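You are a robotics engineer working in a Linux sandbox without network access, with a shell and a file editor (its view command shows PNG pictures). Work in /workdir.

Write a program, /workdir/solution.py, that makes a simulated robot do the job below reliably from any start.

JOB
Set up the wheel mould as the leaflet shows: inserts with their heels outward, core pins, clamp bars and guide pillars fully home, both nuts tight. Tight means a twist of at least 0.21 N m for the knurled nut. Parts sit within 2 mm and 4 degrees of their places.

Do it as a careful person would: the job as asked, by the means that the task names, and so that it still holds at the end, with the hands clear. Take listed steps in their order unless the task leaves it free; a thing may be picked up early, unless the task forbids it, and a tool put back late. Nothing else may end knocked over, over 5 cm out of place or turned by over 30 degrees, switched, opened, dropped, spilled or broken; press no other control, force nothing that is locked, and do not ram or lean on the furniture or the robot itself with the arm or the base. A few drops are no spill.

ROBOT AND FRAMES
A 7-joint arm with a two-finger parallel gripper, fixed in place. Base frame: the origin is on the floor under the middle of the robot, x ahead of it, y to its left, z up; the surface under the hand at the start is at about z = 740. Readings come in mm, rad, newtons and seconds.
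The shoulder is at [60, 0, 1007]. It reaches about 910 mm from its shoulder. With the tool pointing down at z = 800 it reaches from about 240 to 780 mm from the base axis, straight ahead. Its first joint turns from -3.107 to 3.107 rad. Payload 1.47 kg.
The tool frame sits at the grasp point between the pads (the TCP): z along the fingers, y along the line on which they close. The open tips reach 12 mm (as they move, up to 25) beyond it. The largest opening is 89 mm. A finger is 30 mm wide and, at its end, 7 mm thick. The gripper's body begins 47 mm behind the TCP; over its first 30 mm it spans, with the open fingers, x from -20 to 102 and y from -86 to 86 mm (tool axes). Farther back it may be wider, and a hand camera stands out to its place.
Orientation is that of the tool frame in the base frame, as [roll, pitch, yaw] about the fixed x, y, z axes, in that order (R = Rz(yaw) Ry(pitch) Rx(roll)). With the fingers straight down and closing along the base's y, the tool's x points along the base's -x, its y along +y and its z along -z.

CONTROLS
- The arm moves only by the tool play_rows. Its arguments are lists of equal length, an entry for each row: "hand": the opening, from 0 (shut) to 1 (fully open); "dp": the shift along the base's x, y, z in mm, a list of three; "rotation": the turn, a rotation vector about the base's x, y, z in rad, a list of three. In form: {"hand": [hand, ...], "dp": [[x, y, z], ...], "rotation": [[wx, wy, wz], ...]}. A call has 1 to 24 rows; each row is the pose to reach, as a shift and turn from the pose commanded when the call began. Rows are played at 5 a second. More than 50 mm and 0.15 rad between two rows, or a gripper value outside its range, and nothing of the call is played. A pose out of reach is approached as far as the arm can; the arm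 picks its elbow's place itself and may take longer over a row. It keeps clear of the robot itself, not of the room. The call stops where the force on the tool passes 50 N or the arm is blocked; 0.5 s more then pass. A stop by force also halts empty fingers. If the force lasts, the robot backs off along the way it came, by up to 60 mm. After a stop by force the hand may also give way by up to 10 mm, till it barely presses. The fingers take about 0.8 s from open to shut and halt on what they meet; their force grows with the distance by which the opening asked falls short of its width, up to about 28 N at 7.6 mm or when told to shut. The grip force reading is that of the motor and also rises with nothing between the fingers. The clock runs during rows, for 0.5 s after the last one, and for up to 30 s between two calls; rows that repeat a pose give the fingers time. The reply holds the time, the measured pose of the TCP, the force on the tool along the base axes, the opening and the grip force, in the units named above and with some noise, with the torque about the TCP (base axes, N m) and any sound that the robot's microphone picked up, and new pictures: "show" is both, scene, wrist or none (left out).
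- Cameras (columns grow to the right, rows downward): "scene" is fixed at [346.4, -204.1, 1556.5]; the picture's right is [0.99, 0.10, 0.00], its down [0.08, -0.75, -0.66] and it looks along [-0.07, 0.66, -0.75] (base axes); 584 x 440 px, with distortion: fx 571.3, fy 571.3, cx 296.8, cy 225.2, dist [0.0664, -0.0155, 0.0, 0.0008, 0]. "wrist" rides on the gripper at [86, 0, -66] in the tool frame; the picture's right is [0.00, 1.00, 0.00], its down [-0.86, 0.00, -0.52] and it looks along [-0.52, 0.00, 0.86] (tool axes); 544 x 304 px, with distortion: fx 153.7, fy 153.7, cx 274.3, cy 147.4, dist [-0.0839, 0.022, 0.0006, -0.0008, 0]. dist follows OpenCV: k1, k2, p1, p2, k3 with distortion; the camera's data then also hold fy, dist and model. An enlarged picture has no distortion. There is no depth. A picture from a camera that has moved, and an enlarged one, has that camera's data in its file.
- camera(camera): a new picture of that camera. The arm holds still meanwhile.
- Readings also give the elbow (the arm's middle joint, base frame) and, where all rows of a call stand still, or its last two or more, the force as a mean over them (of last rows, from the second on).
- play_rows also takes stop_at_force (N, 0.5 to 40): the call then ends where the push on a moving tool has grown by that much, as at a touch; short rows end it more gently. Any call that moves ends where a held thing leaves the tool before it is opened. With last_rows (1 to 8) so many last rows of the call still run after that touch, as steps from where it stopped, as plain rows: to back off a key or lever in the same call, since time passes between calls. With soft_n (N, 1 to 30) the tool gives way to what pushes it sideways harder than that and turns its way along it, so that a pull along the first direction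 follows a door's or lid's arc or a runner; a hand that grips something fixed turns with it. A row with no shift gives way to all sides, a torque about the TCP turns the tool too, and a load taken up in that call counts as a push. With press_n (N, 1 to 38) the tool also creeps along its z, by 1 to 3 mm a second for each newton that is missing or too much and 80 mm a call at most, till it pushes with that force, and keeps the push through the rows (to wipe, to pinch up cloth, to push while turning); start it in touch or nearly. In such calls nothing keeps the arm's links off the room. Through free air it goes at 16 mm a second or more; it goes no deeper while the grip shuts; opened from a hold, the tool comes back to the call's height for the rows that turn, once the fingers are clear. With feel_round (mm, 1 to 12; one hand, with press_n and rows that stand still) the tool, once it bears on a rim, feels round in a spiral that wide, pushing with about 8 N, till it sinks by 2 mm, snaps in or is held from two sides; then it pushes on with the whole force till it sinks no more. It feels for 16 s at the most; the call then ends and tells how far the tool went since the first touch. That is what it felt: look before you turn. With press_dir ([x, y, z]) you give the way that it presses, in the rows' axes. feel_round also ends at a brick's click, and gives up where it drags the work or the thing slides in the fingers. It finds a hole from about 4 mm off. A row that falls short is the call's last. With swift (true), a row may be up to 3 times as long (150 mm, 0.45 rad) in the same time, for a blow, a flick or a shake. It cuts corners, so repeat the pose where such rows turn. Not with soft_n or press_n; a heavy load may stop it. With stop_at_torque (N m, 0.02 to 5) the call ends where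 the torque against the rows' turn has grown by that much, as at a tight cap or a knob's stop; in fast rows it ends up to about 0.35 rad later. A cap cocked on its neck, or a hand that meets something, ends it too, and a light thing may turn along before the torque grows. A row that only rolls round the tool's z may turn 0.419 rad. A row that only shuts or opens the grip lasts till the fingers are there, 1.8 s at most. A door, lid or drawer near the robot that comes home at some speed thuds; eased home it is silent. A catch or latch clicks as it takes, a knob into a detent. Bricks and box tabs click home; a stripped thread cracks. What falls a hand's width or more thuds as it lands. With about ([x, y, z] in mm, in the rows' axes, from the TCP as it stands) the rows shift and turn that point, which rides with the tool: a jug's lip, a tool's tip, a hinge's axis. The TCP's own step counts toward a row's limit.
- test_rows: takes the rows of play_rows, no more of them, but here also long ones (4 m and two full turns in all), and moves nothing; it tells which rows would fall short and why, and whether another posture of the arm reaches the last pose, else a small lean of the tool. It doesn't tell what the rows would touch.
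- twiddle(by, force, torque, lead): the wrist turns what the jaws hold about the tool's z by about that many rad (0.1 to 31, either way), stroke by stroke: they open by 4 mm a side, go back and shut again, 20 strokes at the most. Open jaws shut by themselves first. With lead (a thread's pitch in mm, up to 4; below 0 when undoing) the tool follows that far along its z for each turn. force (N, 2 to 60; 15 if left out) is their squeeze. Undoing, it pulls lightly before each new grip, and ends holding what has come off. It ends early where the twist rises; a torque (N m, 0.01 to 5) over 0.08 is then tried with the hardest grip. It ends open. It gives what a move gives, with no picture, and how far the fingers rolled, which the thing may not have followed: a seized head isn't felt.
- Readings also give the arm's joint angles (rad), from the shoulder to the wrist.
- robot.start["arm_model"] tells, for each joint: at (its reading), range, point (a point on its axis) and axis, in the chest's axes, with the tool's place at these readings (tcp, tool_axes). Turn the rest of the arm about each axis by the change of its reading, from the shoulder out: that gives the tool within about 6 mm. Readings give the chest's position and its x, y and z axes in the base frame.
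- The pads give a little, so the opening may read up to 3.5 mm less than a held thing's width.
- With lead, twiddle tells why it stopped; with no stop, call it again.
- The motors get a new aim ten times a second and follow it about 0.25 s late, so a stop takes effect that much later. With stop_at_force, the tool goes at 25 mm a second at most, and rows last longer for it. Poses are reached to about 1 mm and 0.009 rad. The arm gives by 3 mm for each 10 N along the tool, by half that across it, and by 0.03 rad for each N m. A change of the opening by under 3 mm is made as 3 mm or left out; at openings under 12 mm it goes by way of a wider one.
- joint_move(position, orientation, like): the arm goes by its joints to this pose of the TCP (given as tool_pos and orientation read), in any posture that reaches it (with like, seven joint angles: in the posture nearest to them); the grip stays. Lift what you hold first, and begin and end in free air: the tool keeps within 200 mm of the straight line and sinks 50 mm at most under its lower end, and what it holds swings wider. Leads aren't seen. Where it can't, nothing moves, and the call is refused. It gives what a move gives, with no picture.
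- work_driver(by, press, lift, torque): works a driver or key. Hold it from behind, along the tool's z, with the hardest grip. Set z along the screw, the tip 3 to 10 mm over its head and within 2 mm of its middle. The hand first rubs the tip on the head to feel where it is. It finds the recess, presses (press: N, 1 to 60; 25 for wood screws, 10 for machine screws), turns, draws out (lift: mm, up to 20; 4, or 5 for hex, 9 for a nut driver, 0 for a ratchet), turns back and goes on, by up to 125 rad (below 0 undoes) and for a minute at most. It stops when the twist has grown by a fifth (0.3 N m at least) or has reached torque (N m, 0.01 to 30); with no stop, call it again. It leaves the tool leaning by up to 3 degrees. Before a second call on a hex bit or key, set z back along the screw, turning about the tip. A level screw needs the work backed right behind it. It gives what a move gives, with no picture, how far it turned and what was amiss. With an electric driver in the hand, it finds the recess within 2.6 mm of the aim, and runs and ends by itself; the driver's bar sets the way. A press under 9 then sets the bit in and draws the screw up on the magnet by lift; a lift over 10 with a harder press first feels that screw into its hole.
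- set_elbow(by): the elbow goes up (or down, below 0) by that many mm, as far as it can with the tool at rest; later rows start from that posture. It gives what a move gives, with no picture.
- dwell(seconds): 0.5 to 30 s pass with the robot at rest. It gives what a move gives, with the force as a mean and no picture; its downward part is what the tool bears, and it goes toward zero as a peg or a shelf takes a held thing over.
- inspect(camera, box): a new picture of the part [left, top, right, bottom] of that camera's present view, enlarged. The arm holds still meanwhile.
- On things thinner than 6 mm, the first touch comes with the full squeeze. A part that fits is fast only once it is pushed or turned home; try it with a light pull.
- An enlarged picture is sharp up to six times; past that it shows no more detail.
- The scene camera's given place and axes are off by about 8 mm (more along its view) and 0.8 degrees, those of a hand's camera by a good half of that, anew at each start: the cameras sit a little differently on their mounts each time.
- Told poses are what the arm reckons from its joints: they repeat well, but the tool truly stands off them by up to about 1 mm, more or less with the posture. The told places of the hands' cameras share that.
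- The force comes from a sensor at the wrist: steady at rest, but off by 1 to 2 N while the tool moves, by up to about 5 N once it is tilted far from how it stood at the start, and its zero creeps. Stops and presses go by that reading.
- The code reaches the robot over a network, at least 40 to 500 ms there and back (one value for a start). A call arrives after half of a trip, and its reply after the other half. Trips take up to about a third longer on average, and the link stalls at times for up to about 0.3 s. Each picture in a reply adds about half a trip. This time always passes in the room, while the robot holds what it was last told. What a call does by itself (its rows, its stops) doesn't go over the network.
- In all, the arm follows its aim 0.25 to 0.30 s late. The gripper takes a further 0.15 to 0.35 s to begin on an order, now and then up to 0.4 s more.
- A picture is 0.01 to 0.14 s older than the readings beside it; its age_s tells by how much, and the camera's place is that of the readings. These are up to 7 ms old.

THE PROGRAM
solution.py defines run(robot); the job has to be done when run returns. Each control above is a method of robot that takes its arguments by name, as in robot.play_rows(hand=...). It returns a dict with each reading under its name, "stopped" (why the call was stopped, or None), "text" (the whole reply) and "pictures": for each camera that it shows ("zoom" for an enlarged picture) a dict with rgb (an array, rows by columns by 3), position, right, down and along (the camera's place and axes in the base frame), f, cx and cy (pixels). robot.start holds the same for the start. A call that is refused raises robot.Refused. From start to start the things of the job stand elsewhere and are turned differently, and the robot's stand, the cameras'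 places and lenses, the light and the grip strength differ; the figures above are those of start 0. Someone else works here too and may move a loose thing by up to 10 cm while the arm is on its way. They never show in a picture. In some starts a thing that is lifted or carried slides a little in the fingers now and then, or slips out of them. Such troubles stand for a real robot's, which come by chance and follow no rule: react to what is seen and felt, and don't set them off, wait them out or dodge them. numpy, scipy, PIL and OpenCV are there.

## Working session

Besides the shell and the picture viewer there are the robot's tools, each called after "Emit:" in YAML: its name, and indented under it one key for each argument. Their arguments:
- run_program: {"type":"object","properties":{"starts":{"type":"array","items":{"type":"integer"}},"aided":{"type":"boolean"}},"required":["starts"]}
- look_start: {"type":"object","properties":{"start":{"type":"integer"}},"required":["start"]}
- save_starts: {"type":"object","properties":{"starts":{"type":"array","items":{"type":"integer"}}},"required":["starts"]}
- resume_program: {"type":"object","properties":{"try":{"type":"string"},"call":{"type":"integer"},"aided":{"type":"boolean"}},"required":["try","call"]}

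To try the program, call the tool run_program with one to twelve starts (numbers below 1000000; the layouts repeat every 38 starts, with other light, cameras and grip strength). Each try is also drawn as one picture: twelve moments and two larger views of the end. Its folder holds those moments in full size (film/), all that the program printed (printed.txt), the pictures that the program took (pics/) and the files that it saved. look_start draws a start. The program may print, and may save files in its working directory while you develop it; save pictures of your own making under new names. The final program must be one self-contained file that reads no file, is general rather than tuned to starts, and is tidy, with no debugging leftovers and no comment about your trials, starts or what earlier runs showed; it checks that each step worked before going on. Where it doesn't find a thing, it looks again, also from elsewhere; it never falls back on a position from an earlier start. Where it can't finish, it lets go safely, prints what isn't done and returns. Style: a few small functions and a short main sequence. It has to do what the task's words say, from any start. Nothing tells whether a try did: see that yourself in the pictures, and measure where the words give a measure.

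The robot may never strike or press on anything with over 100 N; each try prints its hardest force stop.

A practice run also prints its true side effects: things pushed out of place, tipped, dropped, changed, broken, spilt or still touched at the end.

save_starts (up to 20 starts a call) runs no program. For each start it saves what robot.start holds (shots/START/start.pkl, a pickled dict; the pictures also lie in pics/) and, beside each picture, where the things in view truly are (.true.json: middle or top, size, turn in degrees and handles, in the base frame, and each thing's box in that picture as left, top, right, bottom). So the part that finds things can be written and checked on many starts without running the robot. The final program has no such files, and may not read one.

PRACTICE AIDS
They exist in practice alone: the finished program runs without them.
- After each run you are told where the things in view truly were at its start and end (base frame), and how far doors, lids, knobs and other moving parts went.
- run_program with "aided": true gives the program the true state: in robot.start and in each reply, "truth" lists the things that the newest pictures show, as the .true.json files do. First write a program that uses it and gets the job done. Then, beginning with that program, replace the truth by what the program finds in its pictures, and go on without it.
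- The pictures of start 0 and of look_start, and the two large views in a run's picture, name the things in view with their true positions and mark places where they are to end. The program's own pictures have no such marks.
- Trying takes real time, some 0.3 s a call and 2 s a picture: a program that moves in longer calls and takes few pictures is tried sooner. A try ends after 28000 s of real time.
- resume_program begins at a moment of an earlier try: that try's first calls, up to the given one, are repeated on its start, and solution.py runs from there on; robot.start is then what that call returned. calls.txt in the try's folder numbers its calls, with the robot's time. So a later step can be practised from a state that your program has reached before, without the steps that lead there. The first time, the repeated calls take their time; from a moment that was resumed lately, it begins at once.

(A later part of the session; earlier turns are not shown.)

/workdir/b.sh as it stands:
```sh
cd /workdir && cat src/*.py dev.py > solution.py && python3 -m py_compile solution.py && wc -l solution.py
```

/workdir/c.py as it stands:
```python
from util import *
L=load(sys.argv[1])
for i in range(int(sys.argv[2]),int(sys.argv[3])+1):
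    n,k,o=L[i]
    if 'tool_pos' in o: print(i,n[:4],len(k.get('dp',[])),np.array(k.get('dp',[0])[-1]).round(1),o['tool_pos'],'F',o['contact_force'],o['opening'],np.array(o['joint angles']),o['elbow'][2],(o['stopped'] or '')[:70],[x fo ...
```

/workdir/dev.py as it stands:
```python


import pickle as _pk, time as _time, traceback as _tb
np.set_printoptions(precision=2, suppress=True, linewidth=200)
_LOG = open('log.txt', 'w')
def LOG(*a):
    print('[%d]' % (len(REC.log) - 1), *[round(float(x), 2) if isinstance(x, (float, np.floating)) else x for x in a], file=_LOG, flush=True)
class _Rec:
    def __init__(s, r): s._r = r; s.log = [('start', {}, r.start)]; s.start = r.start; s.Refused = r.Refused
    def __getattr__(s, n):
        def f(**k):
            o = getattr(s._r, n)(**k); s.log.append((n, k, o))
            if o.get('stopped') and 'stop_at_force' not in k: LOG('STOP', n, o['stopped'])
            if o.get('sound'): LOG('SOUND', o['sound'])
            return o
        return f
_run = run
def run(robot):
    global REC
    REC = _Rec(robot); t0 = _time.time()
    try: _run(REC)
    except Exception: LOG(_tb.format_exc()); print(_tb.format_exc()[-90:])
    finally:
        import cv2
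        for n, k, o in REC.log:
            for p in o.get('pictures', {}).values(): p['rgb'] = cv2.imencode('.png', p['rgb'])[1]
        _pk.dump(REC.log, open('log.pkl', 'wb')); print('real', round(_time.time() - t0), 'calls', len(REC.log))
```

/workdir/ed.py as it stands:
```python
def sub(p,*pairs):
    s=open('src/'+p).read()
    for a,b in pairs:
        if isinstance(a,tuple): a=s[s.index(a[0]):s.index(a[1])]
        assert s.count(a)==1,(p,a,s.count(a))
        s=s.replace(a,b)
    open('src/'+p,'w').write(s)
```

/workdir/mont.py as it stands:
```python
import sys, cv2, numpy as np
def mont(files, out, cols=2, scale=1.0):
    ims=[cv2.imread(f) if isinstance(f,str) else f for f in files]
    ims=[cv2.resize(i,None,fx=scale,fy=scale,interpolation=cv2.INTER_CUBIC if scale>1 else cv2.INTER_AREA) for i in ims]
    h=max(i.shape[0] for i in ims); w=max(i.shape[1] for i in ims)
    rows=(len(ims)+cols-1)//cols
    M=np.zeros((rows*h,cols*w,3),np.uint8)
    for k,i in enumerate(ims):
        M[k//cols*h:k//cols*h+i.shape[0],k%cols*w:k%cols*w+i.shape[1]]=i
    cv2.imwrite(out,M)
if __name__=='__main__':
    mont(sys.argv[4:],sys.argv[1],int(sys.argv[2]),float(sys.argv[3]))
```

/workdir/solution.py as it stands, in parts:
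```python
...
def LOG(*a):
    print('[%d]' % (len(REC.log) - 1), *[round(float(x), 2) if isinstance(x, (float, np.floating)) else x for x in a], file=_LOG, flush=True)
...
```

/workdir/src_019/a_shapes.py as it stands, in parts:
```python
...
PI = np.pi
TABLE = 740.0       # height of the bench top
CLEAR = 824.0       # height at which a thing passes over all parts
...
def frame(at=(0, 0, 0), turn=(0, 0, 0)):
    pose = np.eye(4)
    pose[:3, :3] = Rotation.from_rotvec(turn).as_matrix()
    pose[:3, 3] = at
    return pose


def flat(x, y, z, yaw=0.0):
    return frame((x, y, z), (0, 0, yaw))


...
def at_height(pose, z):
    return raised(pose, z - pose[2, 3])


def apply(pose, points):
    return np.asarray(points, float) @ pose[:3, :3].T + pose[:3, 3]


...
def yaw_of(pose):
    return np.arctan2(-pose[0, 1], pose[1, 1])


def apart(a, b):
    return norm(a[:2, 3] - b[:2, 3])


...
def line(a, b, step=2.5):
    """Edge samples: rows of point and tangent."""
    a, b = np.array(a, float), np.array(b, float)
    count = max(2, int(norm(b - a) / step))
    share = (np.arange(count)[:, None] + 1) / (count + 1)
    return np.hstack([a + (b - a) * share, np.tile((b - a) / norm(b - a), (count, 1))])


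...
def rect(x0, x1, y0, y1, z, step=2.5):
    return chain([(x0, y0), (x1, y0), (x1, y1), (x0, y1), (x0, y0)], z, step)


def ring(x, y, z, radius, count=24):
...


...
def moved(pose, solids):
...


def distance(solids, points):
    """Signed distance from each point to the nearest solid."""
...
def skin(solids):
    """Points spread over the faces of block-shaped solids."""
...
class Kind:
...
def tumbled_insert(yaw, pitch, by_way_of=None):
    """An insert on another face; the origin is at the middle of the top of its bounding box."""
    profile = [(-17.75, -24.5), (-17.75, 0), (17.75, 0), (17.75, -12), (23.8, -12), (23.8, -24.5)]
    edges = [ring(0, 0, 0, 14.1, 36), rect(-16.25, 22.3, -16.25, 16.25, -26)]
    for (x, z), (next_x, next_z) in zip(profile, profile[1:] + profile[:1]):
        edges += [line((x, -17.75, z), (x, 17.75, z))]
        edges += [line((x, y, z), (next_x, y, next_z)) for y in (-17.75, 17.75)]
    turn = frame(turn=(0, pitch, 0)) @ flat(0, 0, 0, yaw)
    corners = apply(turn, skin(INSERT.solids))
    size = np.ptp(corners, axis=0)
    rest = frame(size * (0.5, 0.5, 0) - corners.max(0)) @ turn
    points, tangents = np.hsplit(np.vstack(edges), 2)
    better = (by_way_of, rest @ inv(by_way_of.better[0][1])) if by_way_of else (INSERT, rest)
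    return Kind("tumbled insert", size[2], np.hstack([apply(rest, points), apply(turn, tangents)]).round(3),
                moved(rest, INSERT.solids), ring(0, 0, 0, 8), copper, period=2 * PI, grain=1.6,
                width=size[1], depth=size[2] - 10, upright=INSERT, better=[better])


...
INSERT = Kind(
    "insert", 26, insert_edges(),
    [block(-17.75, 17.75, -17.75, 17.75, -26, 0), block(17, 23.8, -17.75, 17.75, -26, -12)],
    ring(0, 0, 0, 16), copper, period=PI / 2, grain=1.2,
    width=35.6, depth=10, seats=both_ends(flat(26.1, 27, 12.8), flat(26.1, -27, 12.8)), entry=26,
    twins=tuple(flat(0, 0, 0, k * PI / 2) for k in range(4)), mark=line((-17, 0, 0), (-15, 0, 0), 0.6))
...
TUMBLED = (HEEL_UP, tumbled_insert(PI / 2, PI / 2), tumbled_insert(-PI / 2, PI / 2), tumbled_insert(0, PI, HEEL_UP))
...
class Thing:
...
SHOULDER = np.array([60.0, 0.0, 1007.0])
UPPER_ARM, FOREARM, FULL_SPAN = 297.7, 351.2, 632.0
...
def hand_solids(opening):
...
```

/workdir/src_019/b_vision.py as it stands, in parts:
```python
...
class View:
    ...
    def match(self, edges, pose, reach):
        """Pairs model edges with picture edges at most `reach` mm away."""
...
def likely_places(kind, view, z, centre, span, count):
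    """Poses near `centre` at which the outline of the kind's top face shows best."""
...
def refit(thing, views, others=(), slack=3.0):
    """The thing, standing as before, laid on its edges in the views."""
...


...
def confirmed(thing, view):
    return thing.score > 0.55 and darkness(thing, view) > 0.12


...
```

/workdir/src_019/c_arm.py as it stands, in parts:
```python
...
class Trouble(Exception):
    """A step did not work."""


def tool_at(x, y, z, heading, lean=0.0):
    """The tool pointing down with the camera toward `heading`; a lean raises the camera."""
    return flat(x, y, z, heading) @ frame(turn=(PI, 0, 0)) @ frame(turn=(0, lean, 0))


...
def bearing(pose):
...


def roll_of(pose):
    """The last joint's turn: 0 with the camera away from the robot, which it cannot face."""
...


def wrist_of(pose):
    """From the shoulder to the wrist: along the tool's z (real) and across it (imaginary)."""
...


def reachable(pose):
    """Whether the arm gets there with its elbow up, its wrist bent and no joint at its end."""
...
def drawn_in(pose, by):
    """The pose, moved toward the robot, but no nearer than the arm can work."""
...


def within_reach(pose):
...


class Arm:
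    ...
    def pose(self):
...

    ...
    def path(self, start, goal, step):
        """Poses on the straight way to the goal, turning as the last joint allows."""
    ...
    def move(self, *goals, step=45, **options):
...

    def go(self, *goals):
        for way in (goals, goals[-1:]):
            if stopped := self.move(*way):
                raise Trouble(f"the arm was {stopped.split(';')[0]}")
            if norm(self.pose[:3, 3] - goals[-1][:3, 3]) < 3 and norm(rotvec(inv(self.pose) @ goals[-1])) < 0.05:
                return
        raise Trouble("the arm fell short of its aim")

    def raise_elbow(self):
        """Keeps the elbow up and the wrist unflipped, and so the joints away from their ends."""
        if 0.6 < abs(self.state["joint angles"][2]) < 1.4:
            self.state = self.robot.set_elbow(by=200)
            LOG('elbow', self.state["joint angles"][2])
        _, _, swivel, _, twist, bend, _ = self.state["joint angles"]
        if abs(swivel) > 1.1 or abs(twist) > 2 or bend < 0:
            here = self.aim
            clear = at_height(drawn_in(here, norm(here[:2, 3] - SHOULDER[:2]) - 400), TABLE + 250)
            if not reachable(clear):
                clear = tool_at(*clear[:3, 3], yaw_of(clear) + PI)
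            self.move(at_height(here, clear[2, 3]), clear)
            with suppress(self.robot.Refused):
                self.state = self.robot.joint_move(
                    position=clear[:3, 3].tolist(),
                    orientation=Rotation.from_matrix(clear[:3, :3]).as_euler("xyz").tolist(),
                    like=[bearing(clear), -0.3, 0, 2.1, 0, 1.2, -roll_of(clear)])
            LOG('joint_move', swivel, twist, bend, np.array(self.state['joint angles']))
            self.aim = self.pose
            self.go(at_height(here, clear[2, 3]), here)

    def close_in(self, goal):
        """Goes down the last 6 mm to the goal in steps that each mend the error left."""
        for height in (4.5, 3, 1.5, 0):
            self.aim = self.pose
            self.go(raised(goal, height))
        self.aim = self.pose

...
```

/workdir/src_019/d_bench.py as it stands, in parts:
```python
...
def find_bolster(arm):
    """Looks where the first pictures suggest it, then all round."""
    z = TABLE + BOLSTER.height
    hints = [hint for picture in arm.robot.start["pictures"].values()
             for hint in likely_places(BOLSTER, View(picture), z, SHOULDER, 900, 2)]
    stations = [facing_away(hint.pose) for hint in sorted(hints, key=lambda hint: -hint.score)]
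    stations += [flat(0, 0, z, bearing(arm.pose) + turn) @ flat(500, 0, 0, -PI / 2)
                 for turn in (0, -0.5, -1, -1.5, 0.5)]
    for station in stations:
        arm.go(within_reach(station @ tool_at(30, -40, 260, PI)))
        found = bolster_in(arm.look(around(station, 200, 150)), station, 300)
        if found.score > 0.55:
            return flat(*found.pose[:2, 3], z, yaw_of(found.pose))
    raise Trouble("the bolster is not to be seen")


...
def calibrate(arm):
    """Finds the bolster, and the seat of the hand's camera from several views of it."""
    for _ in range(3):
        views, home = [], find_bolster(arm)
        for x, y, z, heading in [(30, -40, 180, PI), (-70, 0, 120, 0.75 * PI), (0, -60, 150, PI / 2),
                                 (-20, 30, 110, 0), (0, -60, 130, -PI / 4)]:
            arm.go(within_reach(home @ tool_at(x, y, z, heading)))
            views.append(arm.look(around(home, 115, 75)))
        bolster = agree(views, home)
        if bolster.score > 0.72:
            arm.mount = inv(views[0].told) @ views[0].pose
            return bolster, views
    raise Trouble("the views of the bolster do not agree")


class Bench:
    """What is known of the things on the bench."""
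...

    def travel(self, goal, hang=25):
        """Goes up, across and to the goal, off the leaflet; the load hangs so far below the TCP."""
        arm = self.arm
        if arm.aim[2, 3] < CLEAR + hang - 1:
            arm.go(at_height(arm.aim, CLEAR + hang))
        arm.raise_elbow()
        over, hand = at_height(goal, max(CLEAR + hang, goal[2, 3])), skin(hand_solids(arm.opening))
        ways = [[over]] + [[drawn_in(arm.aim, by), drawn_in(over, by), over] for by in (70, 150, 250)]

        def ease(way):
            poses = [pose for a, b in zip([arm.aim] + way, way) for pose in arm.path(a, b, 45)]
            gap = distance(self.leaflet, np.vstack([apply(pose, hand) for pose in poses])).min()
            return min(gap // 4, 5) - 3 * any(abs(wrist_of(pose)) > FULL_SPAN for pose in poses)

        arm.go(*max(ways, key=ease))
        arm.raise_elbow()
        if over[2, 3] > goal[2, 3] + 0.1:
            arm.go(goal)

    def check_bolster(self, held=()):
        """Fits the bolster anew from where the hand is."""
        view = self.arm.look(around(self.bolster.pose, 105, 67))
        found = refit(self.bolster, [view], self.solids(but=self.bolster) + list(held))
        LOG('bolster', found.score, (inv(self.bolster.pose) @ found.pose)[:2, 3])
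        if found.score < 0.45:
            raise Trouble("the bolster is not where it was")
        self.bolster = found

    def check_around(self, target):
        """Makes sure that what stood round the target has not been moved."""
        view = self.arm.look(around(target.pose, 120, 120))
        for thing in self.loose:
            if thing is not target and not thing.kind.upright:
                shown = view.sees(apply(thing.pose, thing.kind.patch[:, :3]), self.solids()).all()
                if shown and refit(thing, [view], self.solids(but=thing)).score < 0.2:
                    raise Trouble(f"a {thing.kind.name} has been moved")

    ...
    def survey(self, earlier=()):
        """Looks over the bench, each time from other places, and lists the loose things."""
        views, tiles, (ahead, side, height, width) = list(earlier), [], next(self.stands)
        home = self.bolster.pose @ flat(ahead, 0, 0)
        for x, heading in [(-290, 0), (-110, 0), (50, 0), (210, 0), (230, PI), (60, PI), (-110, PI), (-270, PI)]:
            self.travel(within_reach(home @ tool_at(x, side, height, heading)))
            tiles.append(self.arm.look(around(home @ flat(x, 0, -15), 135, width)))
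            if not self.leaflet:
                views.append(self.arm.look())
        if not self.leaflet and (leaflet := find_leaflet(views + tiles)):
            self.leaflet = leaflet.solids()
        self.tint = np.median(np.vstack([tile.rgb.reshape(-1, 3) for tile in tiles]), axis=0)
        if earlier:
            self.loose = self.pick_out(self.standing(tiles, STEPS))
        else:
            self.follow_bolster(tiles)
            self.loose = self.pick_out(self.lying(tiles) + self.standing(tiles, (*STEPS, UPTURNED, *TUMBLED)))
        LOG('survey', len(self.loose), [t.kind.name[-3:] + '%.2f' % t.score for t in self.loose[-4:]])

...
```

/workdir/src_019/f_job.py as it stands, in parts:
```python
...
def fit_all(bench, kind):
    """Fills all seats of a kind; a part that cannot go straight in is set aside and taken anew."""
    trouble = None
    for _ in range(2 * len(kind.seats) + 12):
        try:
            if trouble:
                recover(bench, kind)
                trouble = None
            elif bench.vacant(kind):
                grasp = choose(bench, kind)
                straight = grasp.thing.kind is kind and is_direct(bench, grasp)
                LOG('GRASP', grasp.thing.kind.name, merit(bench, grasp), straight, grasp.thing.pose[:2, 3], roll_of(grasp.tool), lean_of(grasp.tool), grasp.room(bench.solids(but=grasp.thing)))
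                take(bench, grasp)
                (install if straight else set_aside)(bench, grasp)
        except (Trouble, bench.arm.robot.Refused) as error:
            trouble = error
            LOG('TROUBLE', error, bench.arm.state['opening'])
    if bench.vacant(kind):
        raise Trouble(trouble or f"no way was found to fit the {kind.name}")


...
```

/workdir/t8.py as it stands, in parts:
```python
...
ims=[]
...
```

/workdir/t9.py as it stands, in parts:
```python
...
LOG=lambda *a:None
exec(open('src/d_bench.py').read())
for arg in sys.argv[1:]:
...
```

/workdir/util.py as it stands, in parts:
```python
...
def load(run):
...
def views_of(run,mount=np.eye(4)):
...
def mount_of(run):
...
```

View /workdir/v/a.png

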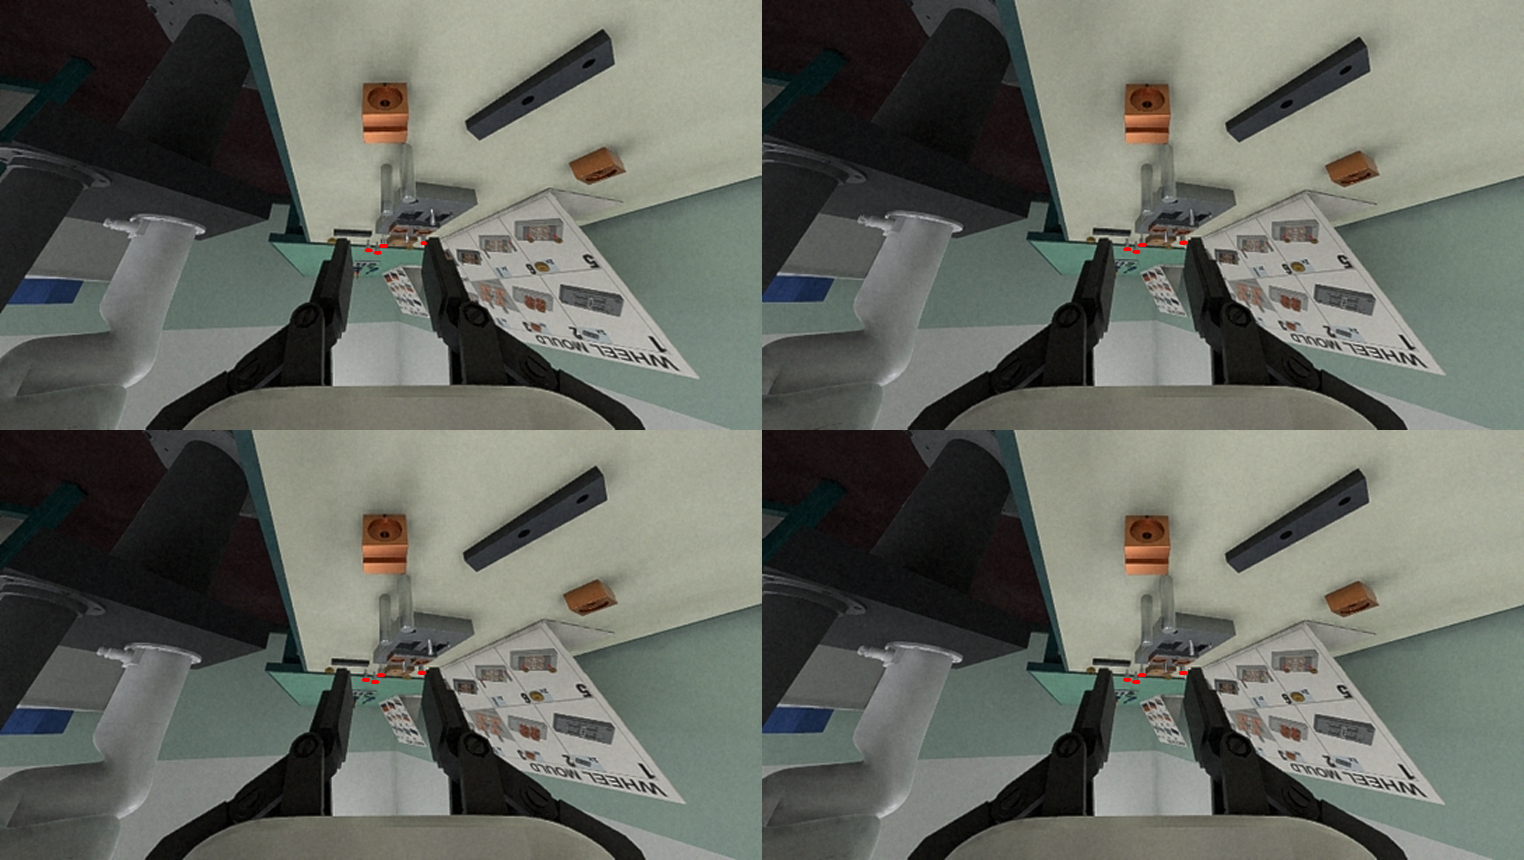

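```bash
cd /workdir; python3 c.py 019_start42 254 268; python3 c.py 019_start42 322 334; python3 - <<'E'
from util import *
L=load('019_start42')
print(L[0][2]['text'][:3000])
for i in (261,262,330,331): print(i,L[i][1], L[i][2]['text'][:600])
E
```

```text
254 set_ 0 0 [218.7, 431.7, 967.4] F [0.4, 0.3, -0.1] 88.8 [ 1.84 -0.04 -0.61  2.08 -0.02  1.09 -1.11] 1301.0  ['out of reach, approached as far as the arm can']
256 set_ 0 0 [218.7, 431.7, 967.4] F [0.2, 0.4, -0.2] 88.8 [ 1.84 -0.04 -0.61  2.08 -0.02  1.09 -1.11] 1301.0  ['out of reach, approached as far as the arm can']
257 play 7 [-119.9  120.3   -0.1] [98.2, 552.2, 967.2] F [0.5, 0.5, -0.4] 88.8 [ 1.95  0.32 -0.52  1.68  0.17  1.19 -0.96] 1271.0  []
259 play 7 [-111.1   99.     0. ] [-12.4, 651.4, 967.1] F [0.3, 0.6, 0.0] 88.8 [ 1.9   0.73 -0.38  1.04  0.26  1.41 -0.79] 1193.0  []
261 play 2 [0. 0. 0.] [-12.4, 651.3, 967.0] F [0.3, 0.5, 0.0] 42.9 [ 1.9   0.73 -0.38  1.04  0.26  1.41 -0.79] 1193.0  []
262 play 10 [ 29.5 -49.6 -67.1] [-9.2, 643.7, 956.3] F [0.2, 0.7, -1.3] 42.9 [ 1.9   0.78 -0.38  0.97  0.21  1.49 -0.81] 1181.0 stopped in row 3: the arm was blocked (arm near the robot's body); the ['stops so far', 'stopped in row 3']
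263 play 3 [0. 0. 0.] [-8.3, 644.0, 958.0] F [0.2, 0.6, -0.3] 42.9 [ 1.9   0.78 -0.38  0.97  0.21  1.49 -0.81] 1181.9  ['stops so far']
264 play 2 [0. 0. 0.] [-8.3, 644.0, 958.0] F [0.2, 0.7, -0.4] 88.8 [ 1.9   0.78 -0.38  0.97  0.21  1.49 -0.81] 1181.9  ['stops so far']
265 play 24 [93.7  5.  16.2] [85.5, 649.5, 974.1] F [0.2, 0.5, -0.2] 88.8 [ 1.94  0.79 -0.75  1.05  0.52  1.48  1.59] 1186.9  ['stops so far']
266 play 8 [17.3  0.7  3. ] [103.1, 649.6, 977.0] F [0.2, 0.5, -0.2] 88.8 [ 1.94  0.81 -0.82  1.03  0.55  1.5   2.05] 1183.0  ['stops so far']
267 set_ 0 0 [103.3, 649.5, 976.8] F [0.4, 0.6, 0.0] 88.8 [ 1.73  0.7  -0.4   1.05  0.26  1.43  2.17] 1199.2  ['out of reach, approached as far as the arm can', 'stops so far']
322 play 2 [0. 0. 0.] [50.3, 643.0, 997.4] F [0.2, 0.8, -0.2] 42.9 [ 1.77  0.66 -0.32  1.05  0.2   1.46 -0.86] 1207.8  ['stops so far']
323 play 10 [-33.5 -41.3 -97.4] [16.4, 601.8, 900.9] F [0.9, 0.8, -2.0] 42.9 [ 1.87  0.96 -0.1   0.83 -0.37  1.77 -0.83] 1131.1  ['stops so far']
326 play 3 [0. 0. 0.] [16.4, 601.8, 900.7] F [1.0, 1.1, -2.0] 42.9 [ 1.87  0.96 -0.1   0.83 -0.37  1.77 -0.83] 1131.1  ['stops so far']
327 play 2 [0. 0. 0.] [16.5, 601.8, 900.7] F [0.9, 0.9, -2.0] 88.8 [ 1.87  0.96 -0.1   0.83 -0.37  1.77 -0.83] 1131.1  ['stops so far']
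328 play 3 [  5.  -69.8   0. ] [21.2, 531.6, 900.0] F [1.0, 0.9, -1.8] 88.8 [ 1.89  0.62 -0.07  1.41 -0.39  1.56 -0.71] 1215.9  ['stops so far']
329 play 24 [-25.2  33.1  45.8] [-3.8, 564.9, 945.8] F [-0.4, 0.6, 0.2] 88.8 [ 1.87  0.4  -0.31  1.59  0.33  1.24  1.17] 1257.0  ['stops so far']
330 play 13 [-11.6  15.2  21.2] [-15.8, 580.2, 967.3] F [0.1, 1.1, -0.4] 88.8 [ 2.1   0.43 -0.5   1.53  0.21  1.23  2.35] 1254.1  ['stops so far']
331 play 5 [-8.9 69.4 -0. ] [-15.6, 580.0, 966.1] F [0.0, 1.1, -0.9] 88.8 [ 2.09  0.43 -0.49  1.53  0.21  1.23  2.35] 1253.9 stopped in row 2: the arm was blocked (arm near the robot's body); the ['stops so far', 'stopped in row 2']
332 play 3 [0. 0. 0.] [-15.7, 580.6, 966.7] F [0.2, 1.0, -0.2] 88.8 [ 2.09  0.43 -0.49  1.53  0.21  1.23  2.35] 1253.9  ['stops so far']
333 play 2 [0. 0. 0.] [-15.8, 580.6, 966.7] F [0.0, 0.8, -0.1] 88.8 [ 2.09  0.43 -0.49  1.53  0.21  1.23  2.35] 1253.9  ['stops so far']
334 play 6 [118.5  69.6  10.7] [103.1, 649.3, 977.3] F [0.4, 1.0, -0.2] 88.8 [ 1.77  0.72 -0.46  1.04  0.3   1.44  2.15] 1196.0  ['stops so far']
time: 0.0
tool_pos: [218.0, 420.5, 1059.1]
orientation: [-3.141, 0.0, 3.141]
contact_force: [0.0, 0.0, 0.0]
torque: [0.0, 0.0, 0.0]
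opening: 88.8
finger_force: 0.1
joint angles: [1.187, -0.103, 0.023, 1.89, 0.003, 1.354, -1.934]
elbow: [66.9, 20.9, 1303.9]
chest position: [0.0, 0.2, 1007.0]
chest axes: [[1.0, 0.0004, 0.0], [-0.0004, 1.0, 0.0], [0.0, 0.0, 1.0]]
261 {'hand': [0.4786036036036036, 0.4786036036036036], 'dp': [[0.0, 0.0, 0.0], [0.0, 0.0, 0.0]], 'rotation': [[5.967795012236196e-21, -2.6391157365644146e-20, 5.022573633516766e-19], [5.967795012236196e-21, -2.6391157365644146e-20, 5.022573633516766e-19]]} time: 596.6
tool_pos: [-12.4, 651.3, 967.0]
orientation: [3.142, 0.0, 2.352]
contact_force: [0.3, 0.5, 0.0]
mean force: [0.33, 0.79, -0.19]
torque: [-0.09, 0.02, 0.02]
opening: 42.9
finger_force: 0.1
joint angles: [1.899, 0.728, -0.384, 1.044, 0.255, 1.414, -0.789]
elbow: [4.0, 225.1, 1193.0]
joints allow a turn about the tool's z of: [0.0, -2.443]
chest position: [0.0, 0.2, 1007.0]
chest axes: [[1.0, 0.0, 0.0], [0.0, 1.0, 0.0], [0.0, 0.0, 1.0]]
262 {'hand': [0.4786036036036036, 0.4786036036036036, 0.4786036036036036, 0.4786036036036036, 0.4786036036036036, 0.4786036036036036, 0.4786036036036036, 0.4786036036036036, 0.4786036036036036, 0.4786036036036036], 'dp': [[2.727522037121469, -4.578730049159049, -6.197223646353223], [6.019604163474102, -10.10519515231124, -13.677188582108784], [10.110094824792009, -16.97196002235671, -22.971223646353224], [14.765145575341077, -24.786459946395325, -33.548000000000116], [19.420196325890146, -32.60095987043405, -44.124776353646894], [23.510686987208054, -39.467724740479525, -53.418811417891334], [26.802769113560682, -44.994189843631716, -60.898776353646895], [29.530291150682153, -49.572919892790765, -67.09600000000012], [29.530291150682153, -49.572919892790765, -67.09600000000012], [29.530291150682153, -49.572919892790765, -67.09600000000012]], 'rotation':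 [[-0.03953707941142448, -0.04024502233924908, 0.02411473278224507], [-0.08596410496415692, -0.09008903142689047, 0.05316622933706523], [-0.1416501100866906, -0.15392579254881933, 0.0890836496833541], [-0.2022772855637055, -0.22909339412935403, 0.12956038655367663], [-0.25992605435811966, -0.30688723119025796, 0.16942754491536782], [-0.30807713882772003, -0.37736619385809583, 0.20380107169499967], [-0.34509757551494363, -0.4354987349195859, 0.23092164586186564], [-0.3745820677234951, -0.4845970879450911, 0.2529685157134835], [-0.374582067723495, -0.4845970879450911, 0.2529685157134835], [-0.374582067723495, -0.4845970879450911, 0.2529685157134835]]} time: 598.1
tool_pos: [-9.2, 643.7, 956.3]
orientation: [-3.139, 0.089, 2.393]
contact_force: [0.2, 0.7, -1.3]
torque: [-0.15, 0.01, 0.01]
opening: 42.9
finger_force: 0.0
joint angles: [1.899, 0.78, -0.382, 0.974, 0.206, 1.494, -0.805]
elbow: [1.0, 234.1, 1181.0]
joints allow a turn about the tool's z of: [0.0, -2.443]
chest position: [-0.1, 0.3, 1007.0]
chest axes: [[1.0, 0.0, 0.0001], [0.0, 1.0, -0.0001], [-0.0001, 0.0001, 1.0]]
stops so far: 1
stopped in row 3: the arm was blocked (arm near the robot's body); the commanded pose is now the measured one
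330 {'hand': [1.0, 1.0, 1.0, 1.0, 1.0, 1.0, 1.0, 1.0, 1.0, 1.0, 1.0, 1.0, 1.0], 'dp': [[-1.1580143018965887, 1.5362975055276138, 2.237961635908391], [-2.2596559635748714, 2.983626116458595, 4.239948431180892], [-3.3145922313663685, 4.369593528726909, 6.157058641732647], [-4.321077639237636, 5.691906562056943, 7.98612027428112], [-5.27876056418086, 6.950103256759576, 9.726494332823336], [-6.188693341767632, 8.145566163471699, 11.380093201387467], [-7.053301992370489, 9.281482569691775, 12.951325628226073], [-7.87631642897389, 10.362752807321158, 14.446969894156041], [-8.662663154368655, 11.39584927903752, 15.875978813760412], [-9.418323534636325, 12.388630259054366, 17.249222179213575], [-10.150161726137288, 13.350113824878918, 18.579174056150578], [-10.865727206229774, 14.29021842364159, 19.87955392751053], [-11.57303758855161, 15.219477536430873, 21.1649320089914]], 'rotation': [[0.0042064210419278155, -0.020205988919765328, -0.10579518111490122], [0.006564482002178607, -0.038434844466444226, -0.20802891414699554], [0.007090124458862476, -0.05621558930144142, -0.3058947336743756], [0.005989027136781213, -0.07339988476854702, -0.39922082074241544], [0.0034685900720614208, -0.08988415184029486, -0.4879682833224118], [-0.0002738907160571295, -0.1056089901493891, -0.5722313735580199], [-0.005061666554674388, -0.1205565619914728, -0.6522338009878843], [-0.01074717875236621, -0.1347463484648749, -0.7283213021307107], [-0.0172186835867229, -0.14822969411907547, -0.8009507231788277], [-0.02440483735767287, -0.16108351831454656, -0.8706759558701285], [-0.03227738415282606, -0.17340350142663152, -0.9381311371449805], [-0.04085220650842864, -0.18529696964050424, -1.004011581903488], [-0.05018905889607296, -0.19687561990252384, -1.0690529661253894]]} time: 781.3
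tool_pos: [-15.8, 580.2, 967.3]
orientation: [-3.134, 0.002, -0.784]
contact_force: [0.1, 1.1, -0.4]
torque: [-0.19, 0.01, 0.01]
opening: 88.8
finger_force: 0.1
joint angles: [2.098, 0.429, -0.497, 1.527, 0.209, 1.232, 2.354]
elbow: [-1.0, 154.0, 1254.1]
joints allow a turn about the tool's z of: [0.0, -5.585]
chest position: [0.0, 0.2, 1007.0]
chest axes: [[1.0, 0.0, 0.0], [0.0, 1.0, 0.0], [0.0, 0.0, 1.0]]
stops so far: 1
331 {'hand': [1.0, 1.0, 1.0, 1.0, 1.0], 'dp': [[-2.598442036971285, 20.360241855576874, -0.01173447953658524], [-6.259017823483422, 49.042893722973304, -0.02826552046337838], [-8.857459860454707, 69.40313557855018, -0.03999999999996362], [-8.857459860454707, 69.40313557855018, -0.03999999999996362], [-8.857459860454707, 69.40313557855018, -0.03999999999996362]], 'rotation': [[-0.0007959461908128778, 0.0004640641935834012, -0.0004606631199210847], [-0.0019168792382315224, 0.0011184399141685438, -0.0011096255596528344], [-0.0027123107485475923, 0.0015833865410205064, -0.0015702878774808509], [-0.002712310748547593, 0.0015833865410205068, -0.001570287877480783], [-0.002712310748547593, 0.0015833865410205068, -0.001570287877480783]]} time: 782.4
tool_pos: [-15.6, 580.0, 966.1]
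orientation: [-3.136, 0.0, -0.783]
contact_force: [0.0, 1.1, -0.9]
torque: [-0.2, 0.0, 0.02]
opening: 88.8
finger_force: 0.1
joint angles: [2.094, 0.431, -0.492, 1.529, 0.208, 1.23, 2.353]
elbow: [-1.3, 155.0, 1253.9]
joints allow a turn about the tool's z of: [0.0, -5.585]
chest position: [0.0, 0.2, 1007.0]
chest axes: [[1.0, 0.0, 0.0], [0.0, 1.0, 0.0], [0.0, 0.0, 1.0]]
stops so far: 2
stopped in row 2: the arm was blocked (arm near the robot's body); the commanded pose is now the measured one
```

```bash
cd /workdir; python3 t8.py
```

```text
0.5524475524475524 [398.77 177.97]
0.5763888888888888 [399.   178.14]
0.5774647887323944 [418.68 345.88]
0.49044585987261147 [ 33.78 592.4 ]
```

View /workdir/v/a.png

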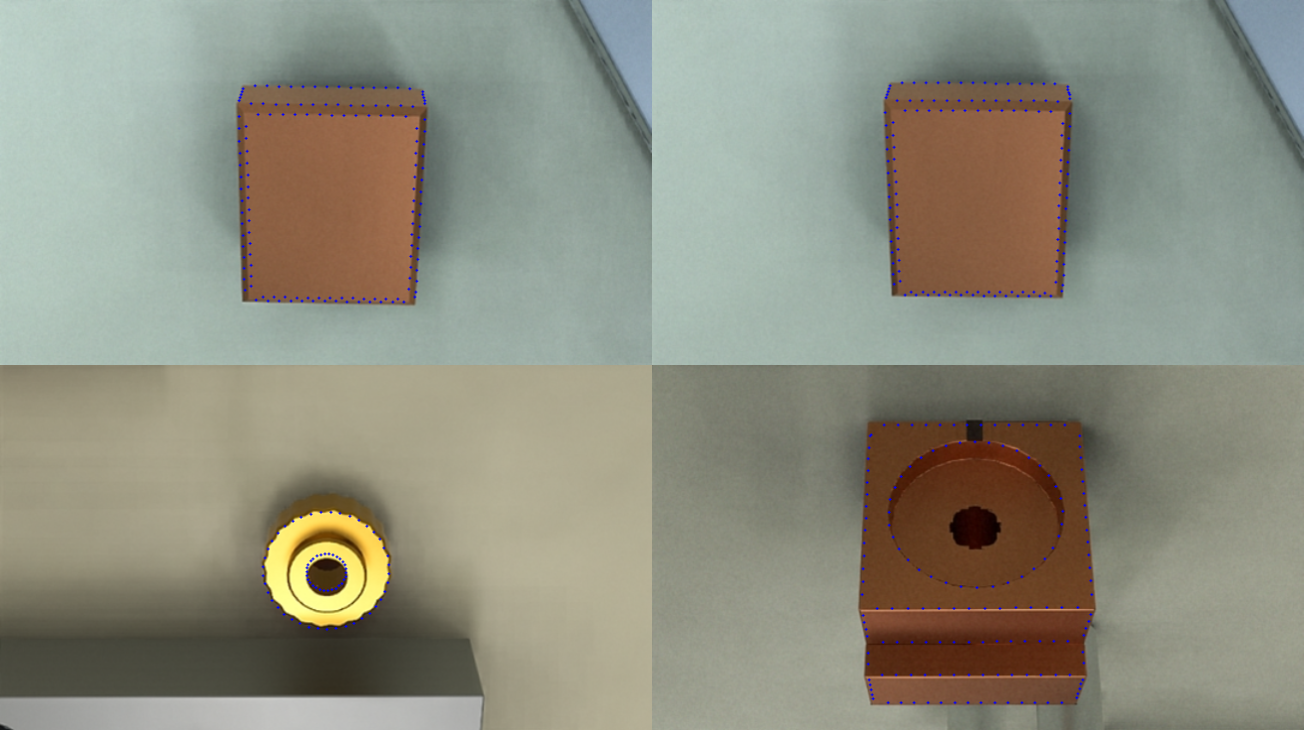

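```bash
cd /workdir; cat > t13.py <<'E'
from util import *
def mk(P,yaw,pitch):
    h,hx,hz,ch,cz,hy=P
    profile = [(-h, -26+cz), (-h, 0), (h, 0), (h, -hz), (hx, -hz), (hx, -26+cz)]
    edges = [ring(0, 0, 0, 14.1, 36), rect(-h+ch, hx-ch, -hy+ch, hy-ch, -26)]
    for (x, z), (next_x, next_z) in zip(profile, profile[1:] + profile[:1]):
        edges += [line((x, -hy, z), (x, hy, z))]
        edges += [line((x, y, z), (next_x, y, next_z)) for y in (-hy, hy)]
    turn = frame(turn=(0, pitch, 0)) @ flat(0, 0, 0, yaw)
    corners = apply(turn, skin(INSERT.solids))
    size = np.ptp(corners, axis=0)
    rest = frame(size * (0.5, 0.5, 0) - corners.max(0)) @ turn
    points, tangents = np.hsplit(np.vstack(edges), 2)
    return Kind("t", size[2], np.hstack([apply(rest, points), apply(turn, tangents)]).round(3), moved(rest, INSERT.solids), period=2*PI)
ANG=[(0,-PI/2),(PI/2,PI/2),(-PI/2,PI/2),(0,PI)]
P0=np.array([17.75,23.8,12,1.5,1.5,17.75])
cases=[]
for run in sorted(glob.glob('runs/01[6-9]_*')):
    txt=open(run+'/log.txt').read().split('\n'); run=run[5:]
    cs=[]
    for i,l in enumerate(txt):
        if ' sight ' in l and any('tumbled' in x for x in txt[max(0,i-1):i+2]): cs.append(int(re.match(r'\[(\d+)\]',l).group(1)))
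    if not cs: continue
    m,_=mount_of(run); V=views_of(run,m)
    for c in cs[:5]:
        v=[v for v in V if v.call==c][0]
        mid=v.pose[:3,3]+v.pose[:3,2]*(TABLE+20-v.pose[2,3])/v.pose[2,2]
        best=None
        for j,K in enumerate(TUMBLED):
            for g in likely_places(K,v,TABLE+K.height,mid,45,4):
                t=refit(g,[v])
                if best is None or t.score>best[1].score: best=(j,t)
        if best: print(run,c,best[0],round(best[1].score,2)); cases.append((v,best[0],best[1].pose))
def sc(P):
    K=[mk(P,*a) for a in ANG]
    return np.array([refit(Thing(K[j],p),[v]).score for v,j,p in cases])
P=P0.copy(); s=sc(P); print(s)
for it in range(3):
    for i in range(6):
        for d in (-.5,.5,-.2,.2):
            Q=P.copy(); Q[i]+=d; q=sc(Q)
            if q.mean()>s.mean()+.002: P,s=Q,q
    print(P,s.mean(),s)
E
OMP_NUM_THREADS=1 timeout 550 python3 t13.py
```

```text
018_start10 255 1 0.93
018_start10 260 1 0.78
018_start10 279 1 0.5
018_start3 174 1 0.94
018_start3 180 1 0.67
019_start39 225 1 0.55
019_start39 230 3 0.34
019_start39 250 2 0.39
019_start42 180 0 0.92
019_start42 185 0 0.81
019_start42 293 2 0.64
019_start49 247 3 0.41
019_start49 272 2 0.32
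019_start49 295 3 0.36
019_start49 319 3 0.51
019_start49 343 3 0.34
019_start53 202 2 0.72
019_start53 221 1 0.44
[0.93 0.8  0.59 0.92 0.65 0.56 0.35 0.38 0.93 0.8  0.64 0.37 0.32 0.41 0.49 0.39 0.73 0.43]
[18.25 24.3  12.    1.2   1.7  17.75] 0.6403769392976213 [0.85 0.91 0.82 0.85 0.89 0.54 0.31 0.32 0.97 0.92 0.62 0.45 0.29 0.42 0.64 0.43 0.92 0.37]
[18.05 24.   12.    1.2   1.7  17.95] 0.6561358087574339 [0.95 0.98 0.81 0.95 0.94 0.58 0.32 0.31 0.98 0.95 0.62 0.36 0.25 0.36 0.89 0.35 0.85 0.37]
[18.05 24.   12.    1.2   1.7  17.95] 0.6561358087574339 [0.95 0.98 0.81 0.95 0.94 0.58 0.32 0.31 0.98 0.95 0.62 0.36 0.25 0.36 0.89 0.35 0.85 0.37]
```

```bash
cd /workdir; cat > e1.py <<'E'
from ed import sub
sub('a_shapes.py',
 (('    profile = [(-17.75, -24.5)','    turn = frame(turn=(0, pitch, 0))'),
'''    profile = [(-18, -24.3), (-18, 0), (18, 0), (18, -12), (24, -12), (24, -24.3)]
    edges = [ring(0, 0, 0, 14.1, 36), rect(-16.8, 22.8, -16.8, 16.8, -26)]
    for (x, z), (next_x, next_z) in zip(profile, profile[1:] + profile[:1]):
        edges += [line((x, -18, z), (x, 18, z))]
        edges += [line((x, y, z), (next_x, y, next_z)) for y in (-18, 18)]
'''))
sub('b_vision.py',('return thing.score > 0.55 and darkness','return thing.score > (0.4 if thing.kind.upright else 0.55) and darkness'))
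sub('c_arm.py',
('''    """A step did not work."""
''','''    """A step did not work."""


class Cramped(Trouble):
    """The arm has come too near the robot's body."""
'''),
('''raise Trouble(f"the arm was {stopped.split(';')[0]}")''','''raise (Cramped if "robot's body" in stopped else Trouble)(f"the arm was {stopped.split(';')[0]}")'''),
(('            here = self.aim\n','    def close_in'),
'''            self.unwind()

    def unwind(self):
        """Takes the plain posture in free air near the robot, and comes back."""
        here = self.aim
        clear = at_height(drawn_in(here, norm(here[:2, 3] - SHOULDER[:2]) - 400), TABLE + 250)
        if not reachable(clear):
            clear = tool_at(*clear[:3, 3], yaw_of(clear) + PI)
        self.move(at_height(here, clear[2, 3]), clear)
        with suppress(self.robot.Refused):
            self.state = self.robot.joint_move(
                position=clear[:3, 3].tolist(),
                orientation=Rotation.from_matrix(clear[:3, :3]).as_euler("xyz").tolist(),
                like=[bearing(clear), -0.3, 0, 2.1, 0, 1.2, -roll_of(clear)])
        LOG('joint_move', np.array(self.state['joint angles']))
        self.aim = self.pose
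        self.go(at_height(here, clear[2, 3]), here)

'''))
sub('d_bench.py',
(('    def travel(self','    def check_bolster'),
'''    def way_to(self, goal):
        """The way that best keeps the hand off the leaflet and within reach."""
        start, hand = self.arm.aim, skin(hand_solids(self.arm.opening))

        def ease(way):
            poses = [pose for a, b in zip([start] + way, way) for pose in self.arm.path(a, b, 45)]
            gap = distance(self.leaflet, np.vstack([apply(pose, hand) for pose in poses])).min()
            return min(gap // 4, 5) - 3 * any(abs(wrist_of(pose)) > FULL_SPAN for pose in poses)

        return max([[goal]] + [[drawn_in(start, by), drawn_in(goal, by), goal] for by in (70, 150, 250)], key=ease)

    def travel(self, goal, hang=25):
        """Goes up, across and down to the goal; the load hangs so far below the TCP."""
        arm, over = self.arm, at_height(goal, max(CLEAR + hang, goal[2, 3]))
        if arm.aim[2, 3] < CLEAR + hang - 1:
            arm.go(at_height(arm.aim, CLEAR + hang))
        arm.raise_elbow()
        try:
            arm.go(*self.way_to(over))
        except Cramped:
            arm.unwind()
            arm.go(*self.way_to(over))
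        arm.raise_elbow()
        if over[2, 3] > goal[2, 3] + 0.1:
            arm.go(goal)

'''),
('if thing is not target and not thing.kind.upright:','if thing is not target and not thing.kind.upright and apart(thing.pose, target.pose) < 130:'),
('''            self.travel(within_reach(home @ tool_at(x, side, height, heading)))
''','''            with suppress(Cramped):
                self.travel(within_reach(home @ tool_at(x, side, height, heading)))
'''),
('''            arm.go(within_reach(home @ tool_at(x, y, z, heading)))
''','''            with suppress(Cramped):
                arm.go(within_reach(home @ tool_at(x, y, z, heading)))
'''),
('''        arm.go(within_reach(station @ tool_at(30, -40, 260, PI)))
''','''        with suppress(Cramped):
            arm.go(within_reach(station @ tool_at(30, -40, 260, PI)))
'''))
sub('f_job.py',('2 * len(kind.seats) + 12','2 * len(kind.seats) + 18'))
E
python3 e1.py; sh b.sh; cat >> solution.py <<'E'

def _run(robot):
    robot.start["pictures"] = robot.camera(camera="wrist")["pictures"]
    B = Bench.__new__(Bench); B.arm = arm = Arm(robot); B.leaflet = []
    goal = frame((-8.86, 69.4, 0)) @ arm.aim
    B.travel(goal); print(arm.state["joint angles"], arm.state["elbow"], arm.state["tool_pos"])
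    B.travel(frame((-60, 0, -60)) @ goal); print(arm.state["joint angles"], arm.state["elbow"], arm.state["tool_pos"])
    B.travel(frame((-160, -60, -60)) @ goal); print(arm.state["joint angles"], arm.state["elbow"], arm.state["tool_pos"])
E
```

```text
1348 solution.py
```

Emit:
resume_program:
  try: "019_start42"
  call: 330

```text
start 42: the program ran to its end; ended at 799 s after 10 calls; force stops 0; side effects: none; picture: runs/020_start42/film.png
truly, at the start (base frame, mm): cavity insert middle [227.0, 393.0, 753.0], turned -21.0 degrees; core pin middle [428.0, 308.0, 755.0], turned -156.0 degrees; cavity insert middle [-11.0, 575.0, 753.0], turned -8.0 degrees; core pin middle [435.0, 483.0, 755.0], turned -131.0 degrees; cavity insert middle [249.0, 782.0, 753.0], turned 33.0 degrees; core pin middle [470.0, 314.0, 755.0], turned -105.0 degrees; cavity insert middle [130.0, 464.0, 753.0], turned -27.0 degrees; core pin middle [402.0, 375.0, 755.0], turned 158.0 degrees; clamp bar middle [91.0, 701.0, 746.0], turned -160.0 degrees; guide pillar middle [102.0, 581.0, 775.0], turned -59.0 degrees; clamp bar middle [334.0, 322.0, 746.0], turned -42.0 degrees; guide pillar middle [124.0, 543.0, 775.0], turned -36.0 degrees; knurled nut middle [362.0, 222.0, 747.0], turned -117.0 degrees; knurled nut middle [567.0, 386.0, 747.0], turned -47.0 degrees; mould bolster middle [288.0, 529.0, 767.0], turned -45.0 degrees; core pin holder middle [456.0, 407.0, 750.0], turned -45.0 degrees
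truly, at the end (base frame, mm): cavity insert middle [284.0, 484.0, 767.0], turned -45.0 degrees; cavity insert middle [31.0, 594.0, 761.0], turned 150.0 degrees; core pin middle [435.0, 483.0, 755.0], turned -131.0 degrees; cavity insert middle [249.0, 782.0, 753.0], turned 33.0 degrees; core pin middle [470.0, 314.0, 755.0], turned -105.0 degrees; cavity insert middle [323.0, 522.0, 767.0], turned -45.0 degrees; core pin middle [402.0, 375.0, 755.0], turned 158.0 degrees; clamp bar middle [91.0, 701.0, 746.0], turned -160.0 degrees; guide pillar middle [102.0, 581.0, 775.0], turned -59.0 degrees; guide pillar middle [124.0, 543.0, 775.0], turned -36.0 degrees; knurled nut middle [362.0, 222.0, 747.0], turned -117.0 degrees; knurled nut middle [567.0, 386.0, 747.0], turned -47.0 degrees; red tape gun middle [-161.0, 808.0, 769.0], turned -25.0 degrees; shipping label middle [-22.0, 905.0, 815.0], turned -45.0 degrees; label feeder middle [-3.0, 923.0, 777.0], turned -45.0 degrees
[1.93, 0.723, -0.403, 1.056, 0.262, 1.403, 2.36] [-2.1, 223.0, 1195.0] [-24.4, 649.9, 966.9]
[1.719, 0.756, 0.119, 1.127, -0.091, 1.257, 2.62] [18.1, 235.0, 1183.9] [-84.9, 650.1, 907.9]
[1.843, 0.635, 0.176, 1.333, -0.119, 1.178, 2.815] [-6.9, 204.9, 1212.1] [-184.6, 589.4, 907.8]
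real 6 calls 11
```

```bash
cd /workdir; cat runs/020_start42/log.txt; python3 c.py 020_start42 1 10
```

```text
[3] STOP play_rows stopped in row 1: the arm was blocked (arm near the robot's body); the commanded pose is now the measured one
[6] joint_move [ 1.62 -0.25  0.07  2.24  0.02  1.15  2.47]
2 play 5 [-8.9 69.4  0. ] [-24.4, 649.9, 966.9] F [0.2, 0.9, -0.5] 88.8 [ 1.93  0.72 -0.4   1.06  0.26  1.4   2.36] 1195.0  []
3 play 5 [-60.1  -0.1 -59.7] [-24.2, 649.8, 967.1] F [0.0, 0.9, -0.3] 88.8 [ 1.93  0.72 -0.4   1.06  0.26  1.4   2.36] 1195.1 stopped in row 1: the arm was blocked (arm near the robot's body); the []
4 play 1 [ 0.   0.  22.9] [-24.5, 649.5, 989.3] F [0.0, 0.6, -0.7] 88.8 [ 1.92  0.73 -0.4   0.98  0.26  1.47  2.37] 1193.0  []
5 play 10 [  32.9 -253.     0.3] [8.7, 396.5, 990.2] F [0.5, 0.8, -0.1] 88.8 [ 2.16 -0.28 -0.42  2.24 -0.13  1.16  2.59] 1301.9  []
6 join 0 0 [8.4, 396.8, 989.9] F [0.2, 0.9, -0.3] 88.8 [ 1.62 -0.25  0.07  2.24  0.02  1.15  2.47] 1304.0  []
7 play 8 [-32.6 253.    0.1] [-24.1, 649.5, 989.6] F [-0.1, 0.8, -0.5] 88.8 [ 1.64  0.7   0.11  0.98 -0.08  1.46  2.51] 1196.9  []
8 play 3 [ -0.    0.1 -22.7] [-23.4, 649.4, 967.4] F [0.3, 0.9, -0.4] 88.8 [ 1.64  0.69  0.11  1.07 -0.08  1.38  2.51] 1199.9  []
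9 play 5 [-60.9   0.1 -59.6] [-84.9, 650.1, 907.9] F [0.3, 1.0, -0.5] 88.8 [ 1.72  0.76  0.12  1.13 -0.09  1.26  2.62] 1183.9  []
10 play 6 [-99.9 -60.2  -0.1] [-184.6, 589.4, 907.8] F [0.6, 0.8, -0.3] 88.8 [ 1.84  0.64  0.18  1.33 -0.12  1.18  2.81] 1212.1  []
```

```bash
cd /workdir; sh b.sh
```

```text
1348 solution.py
```

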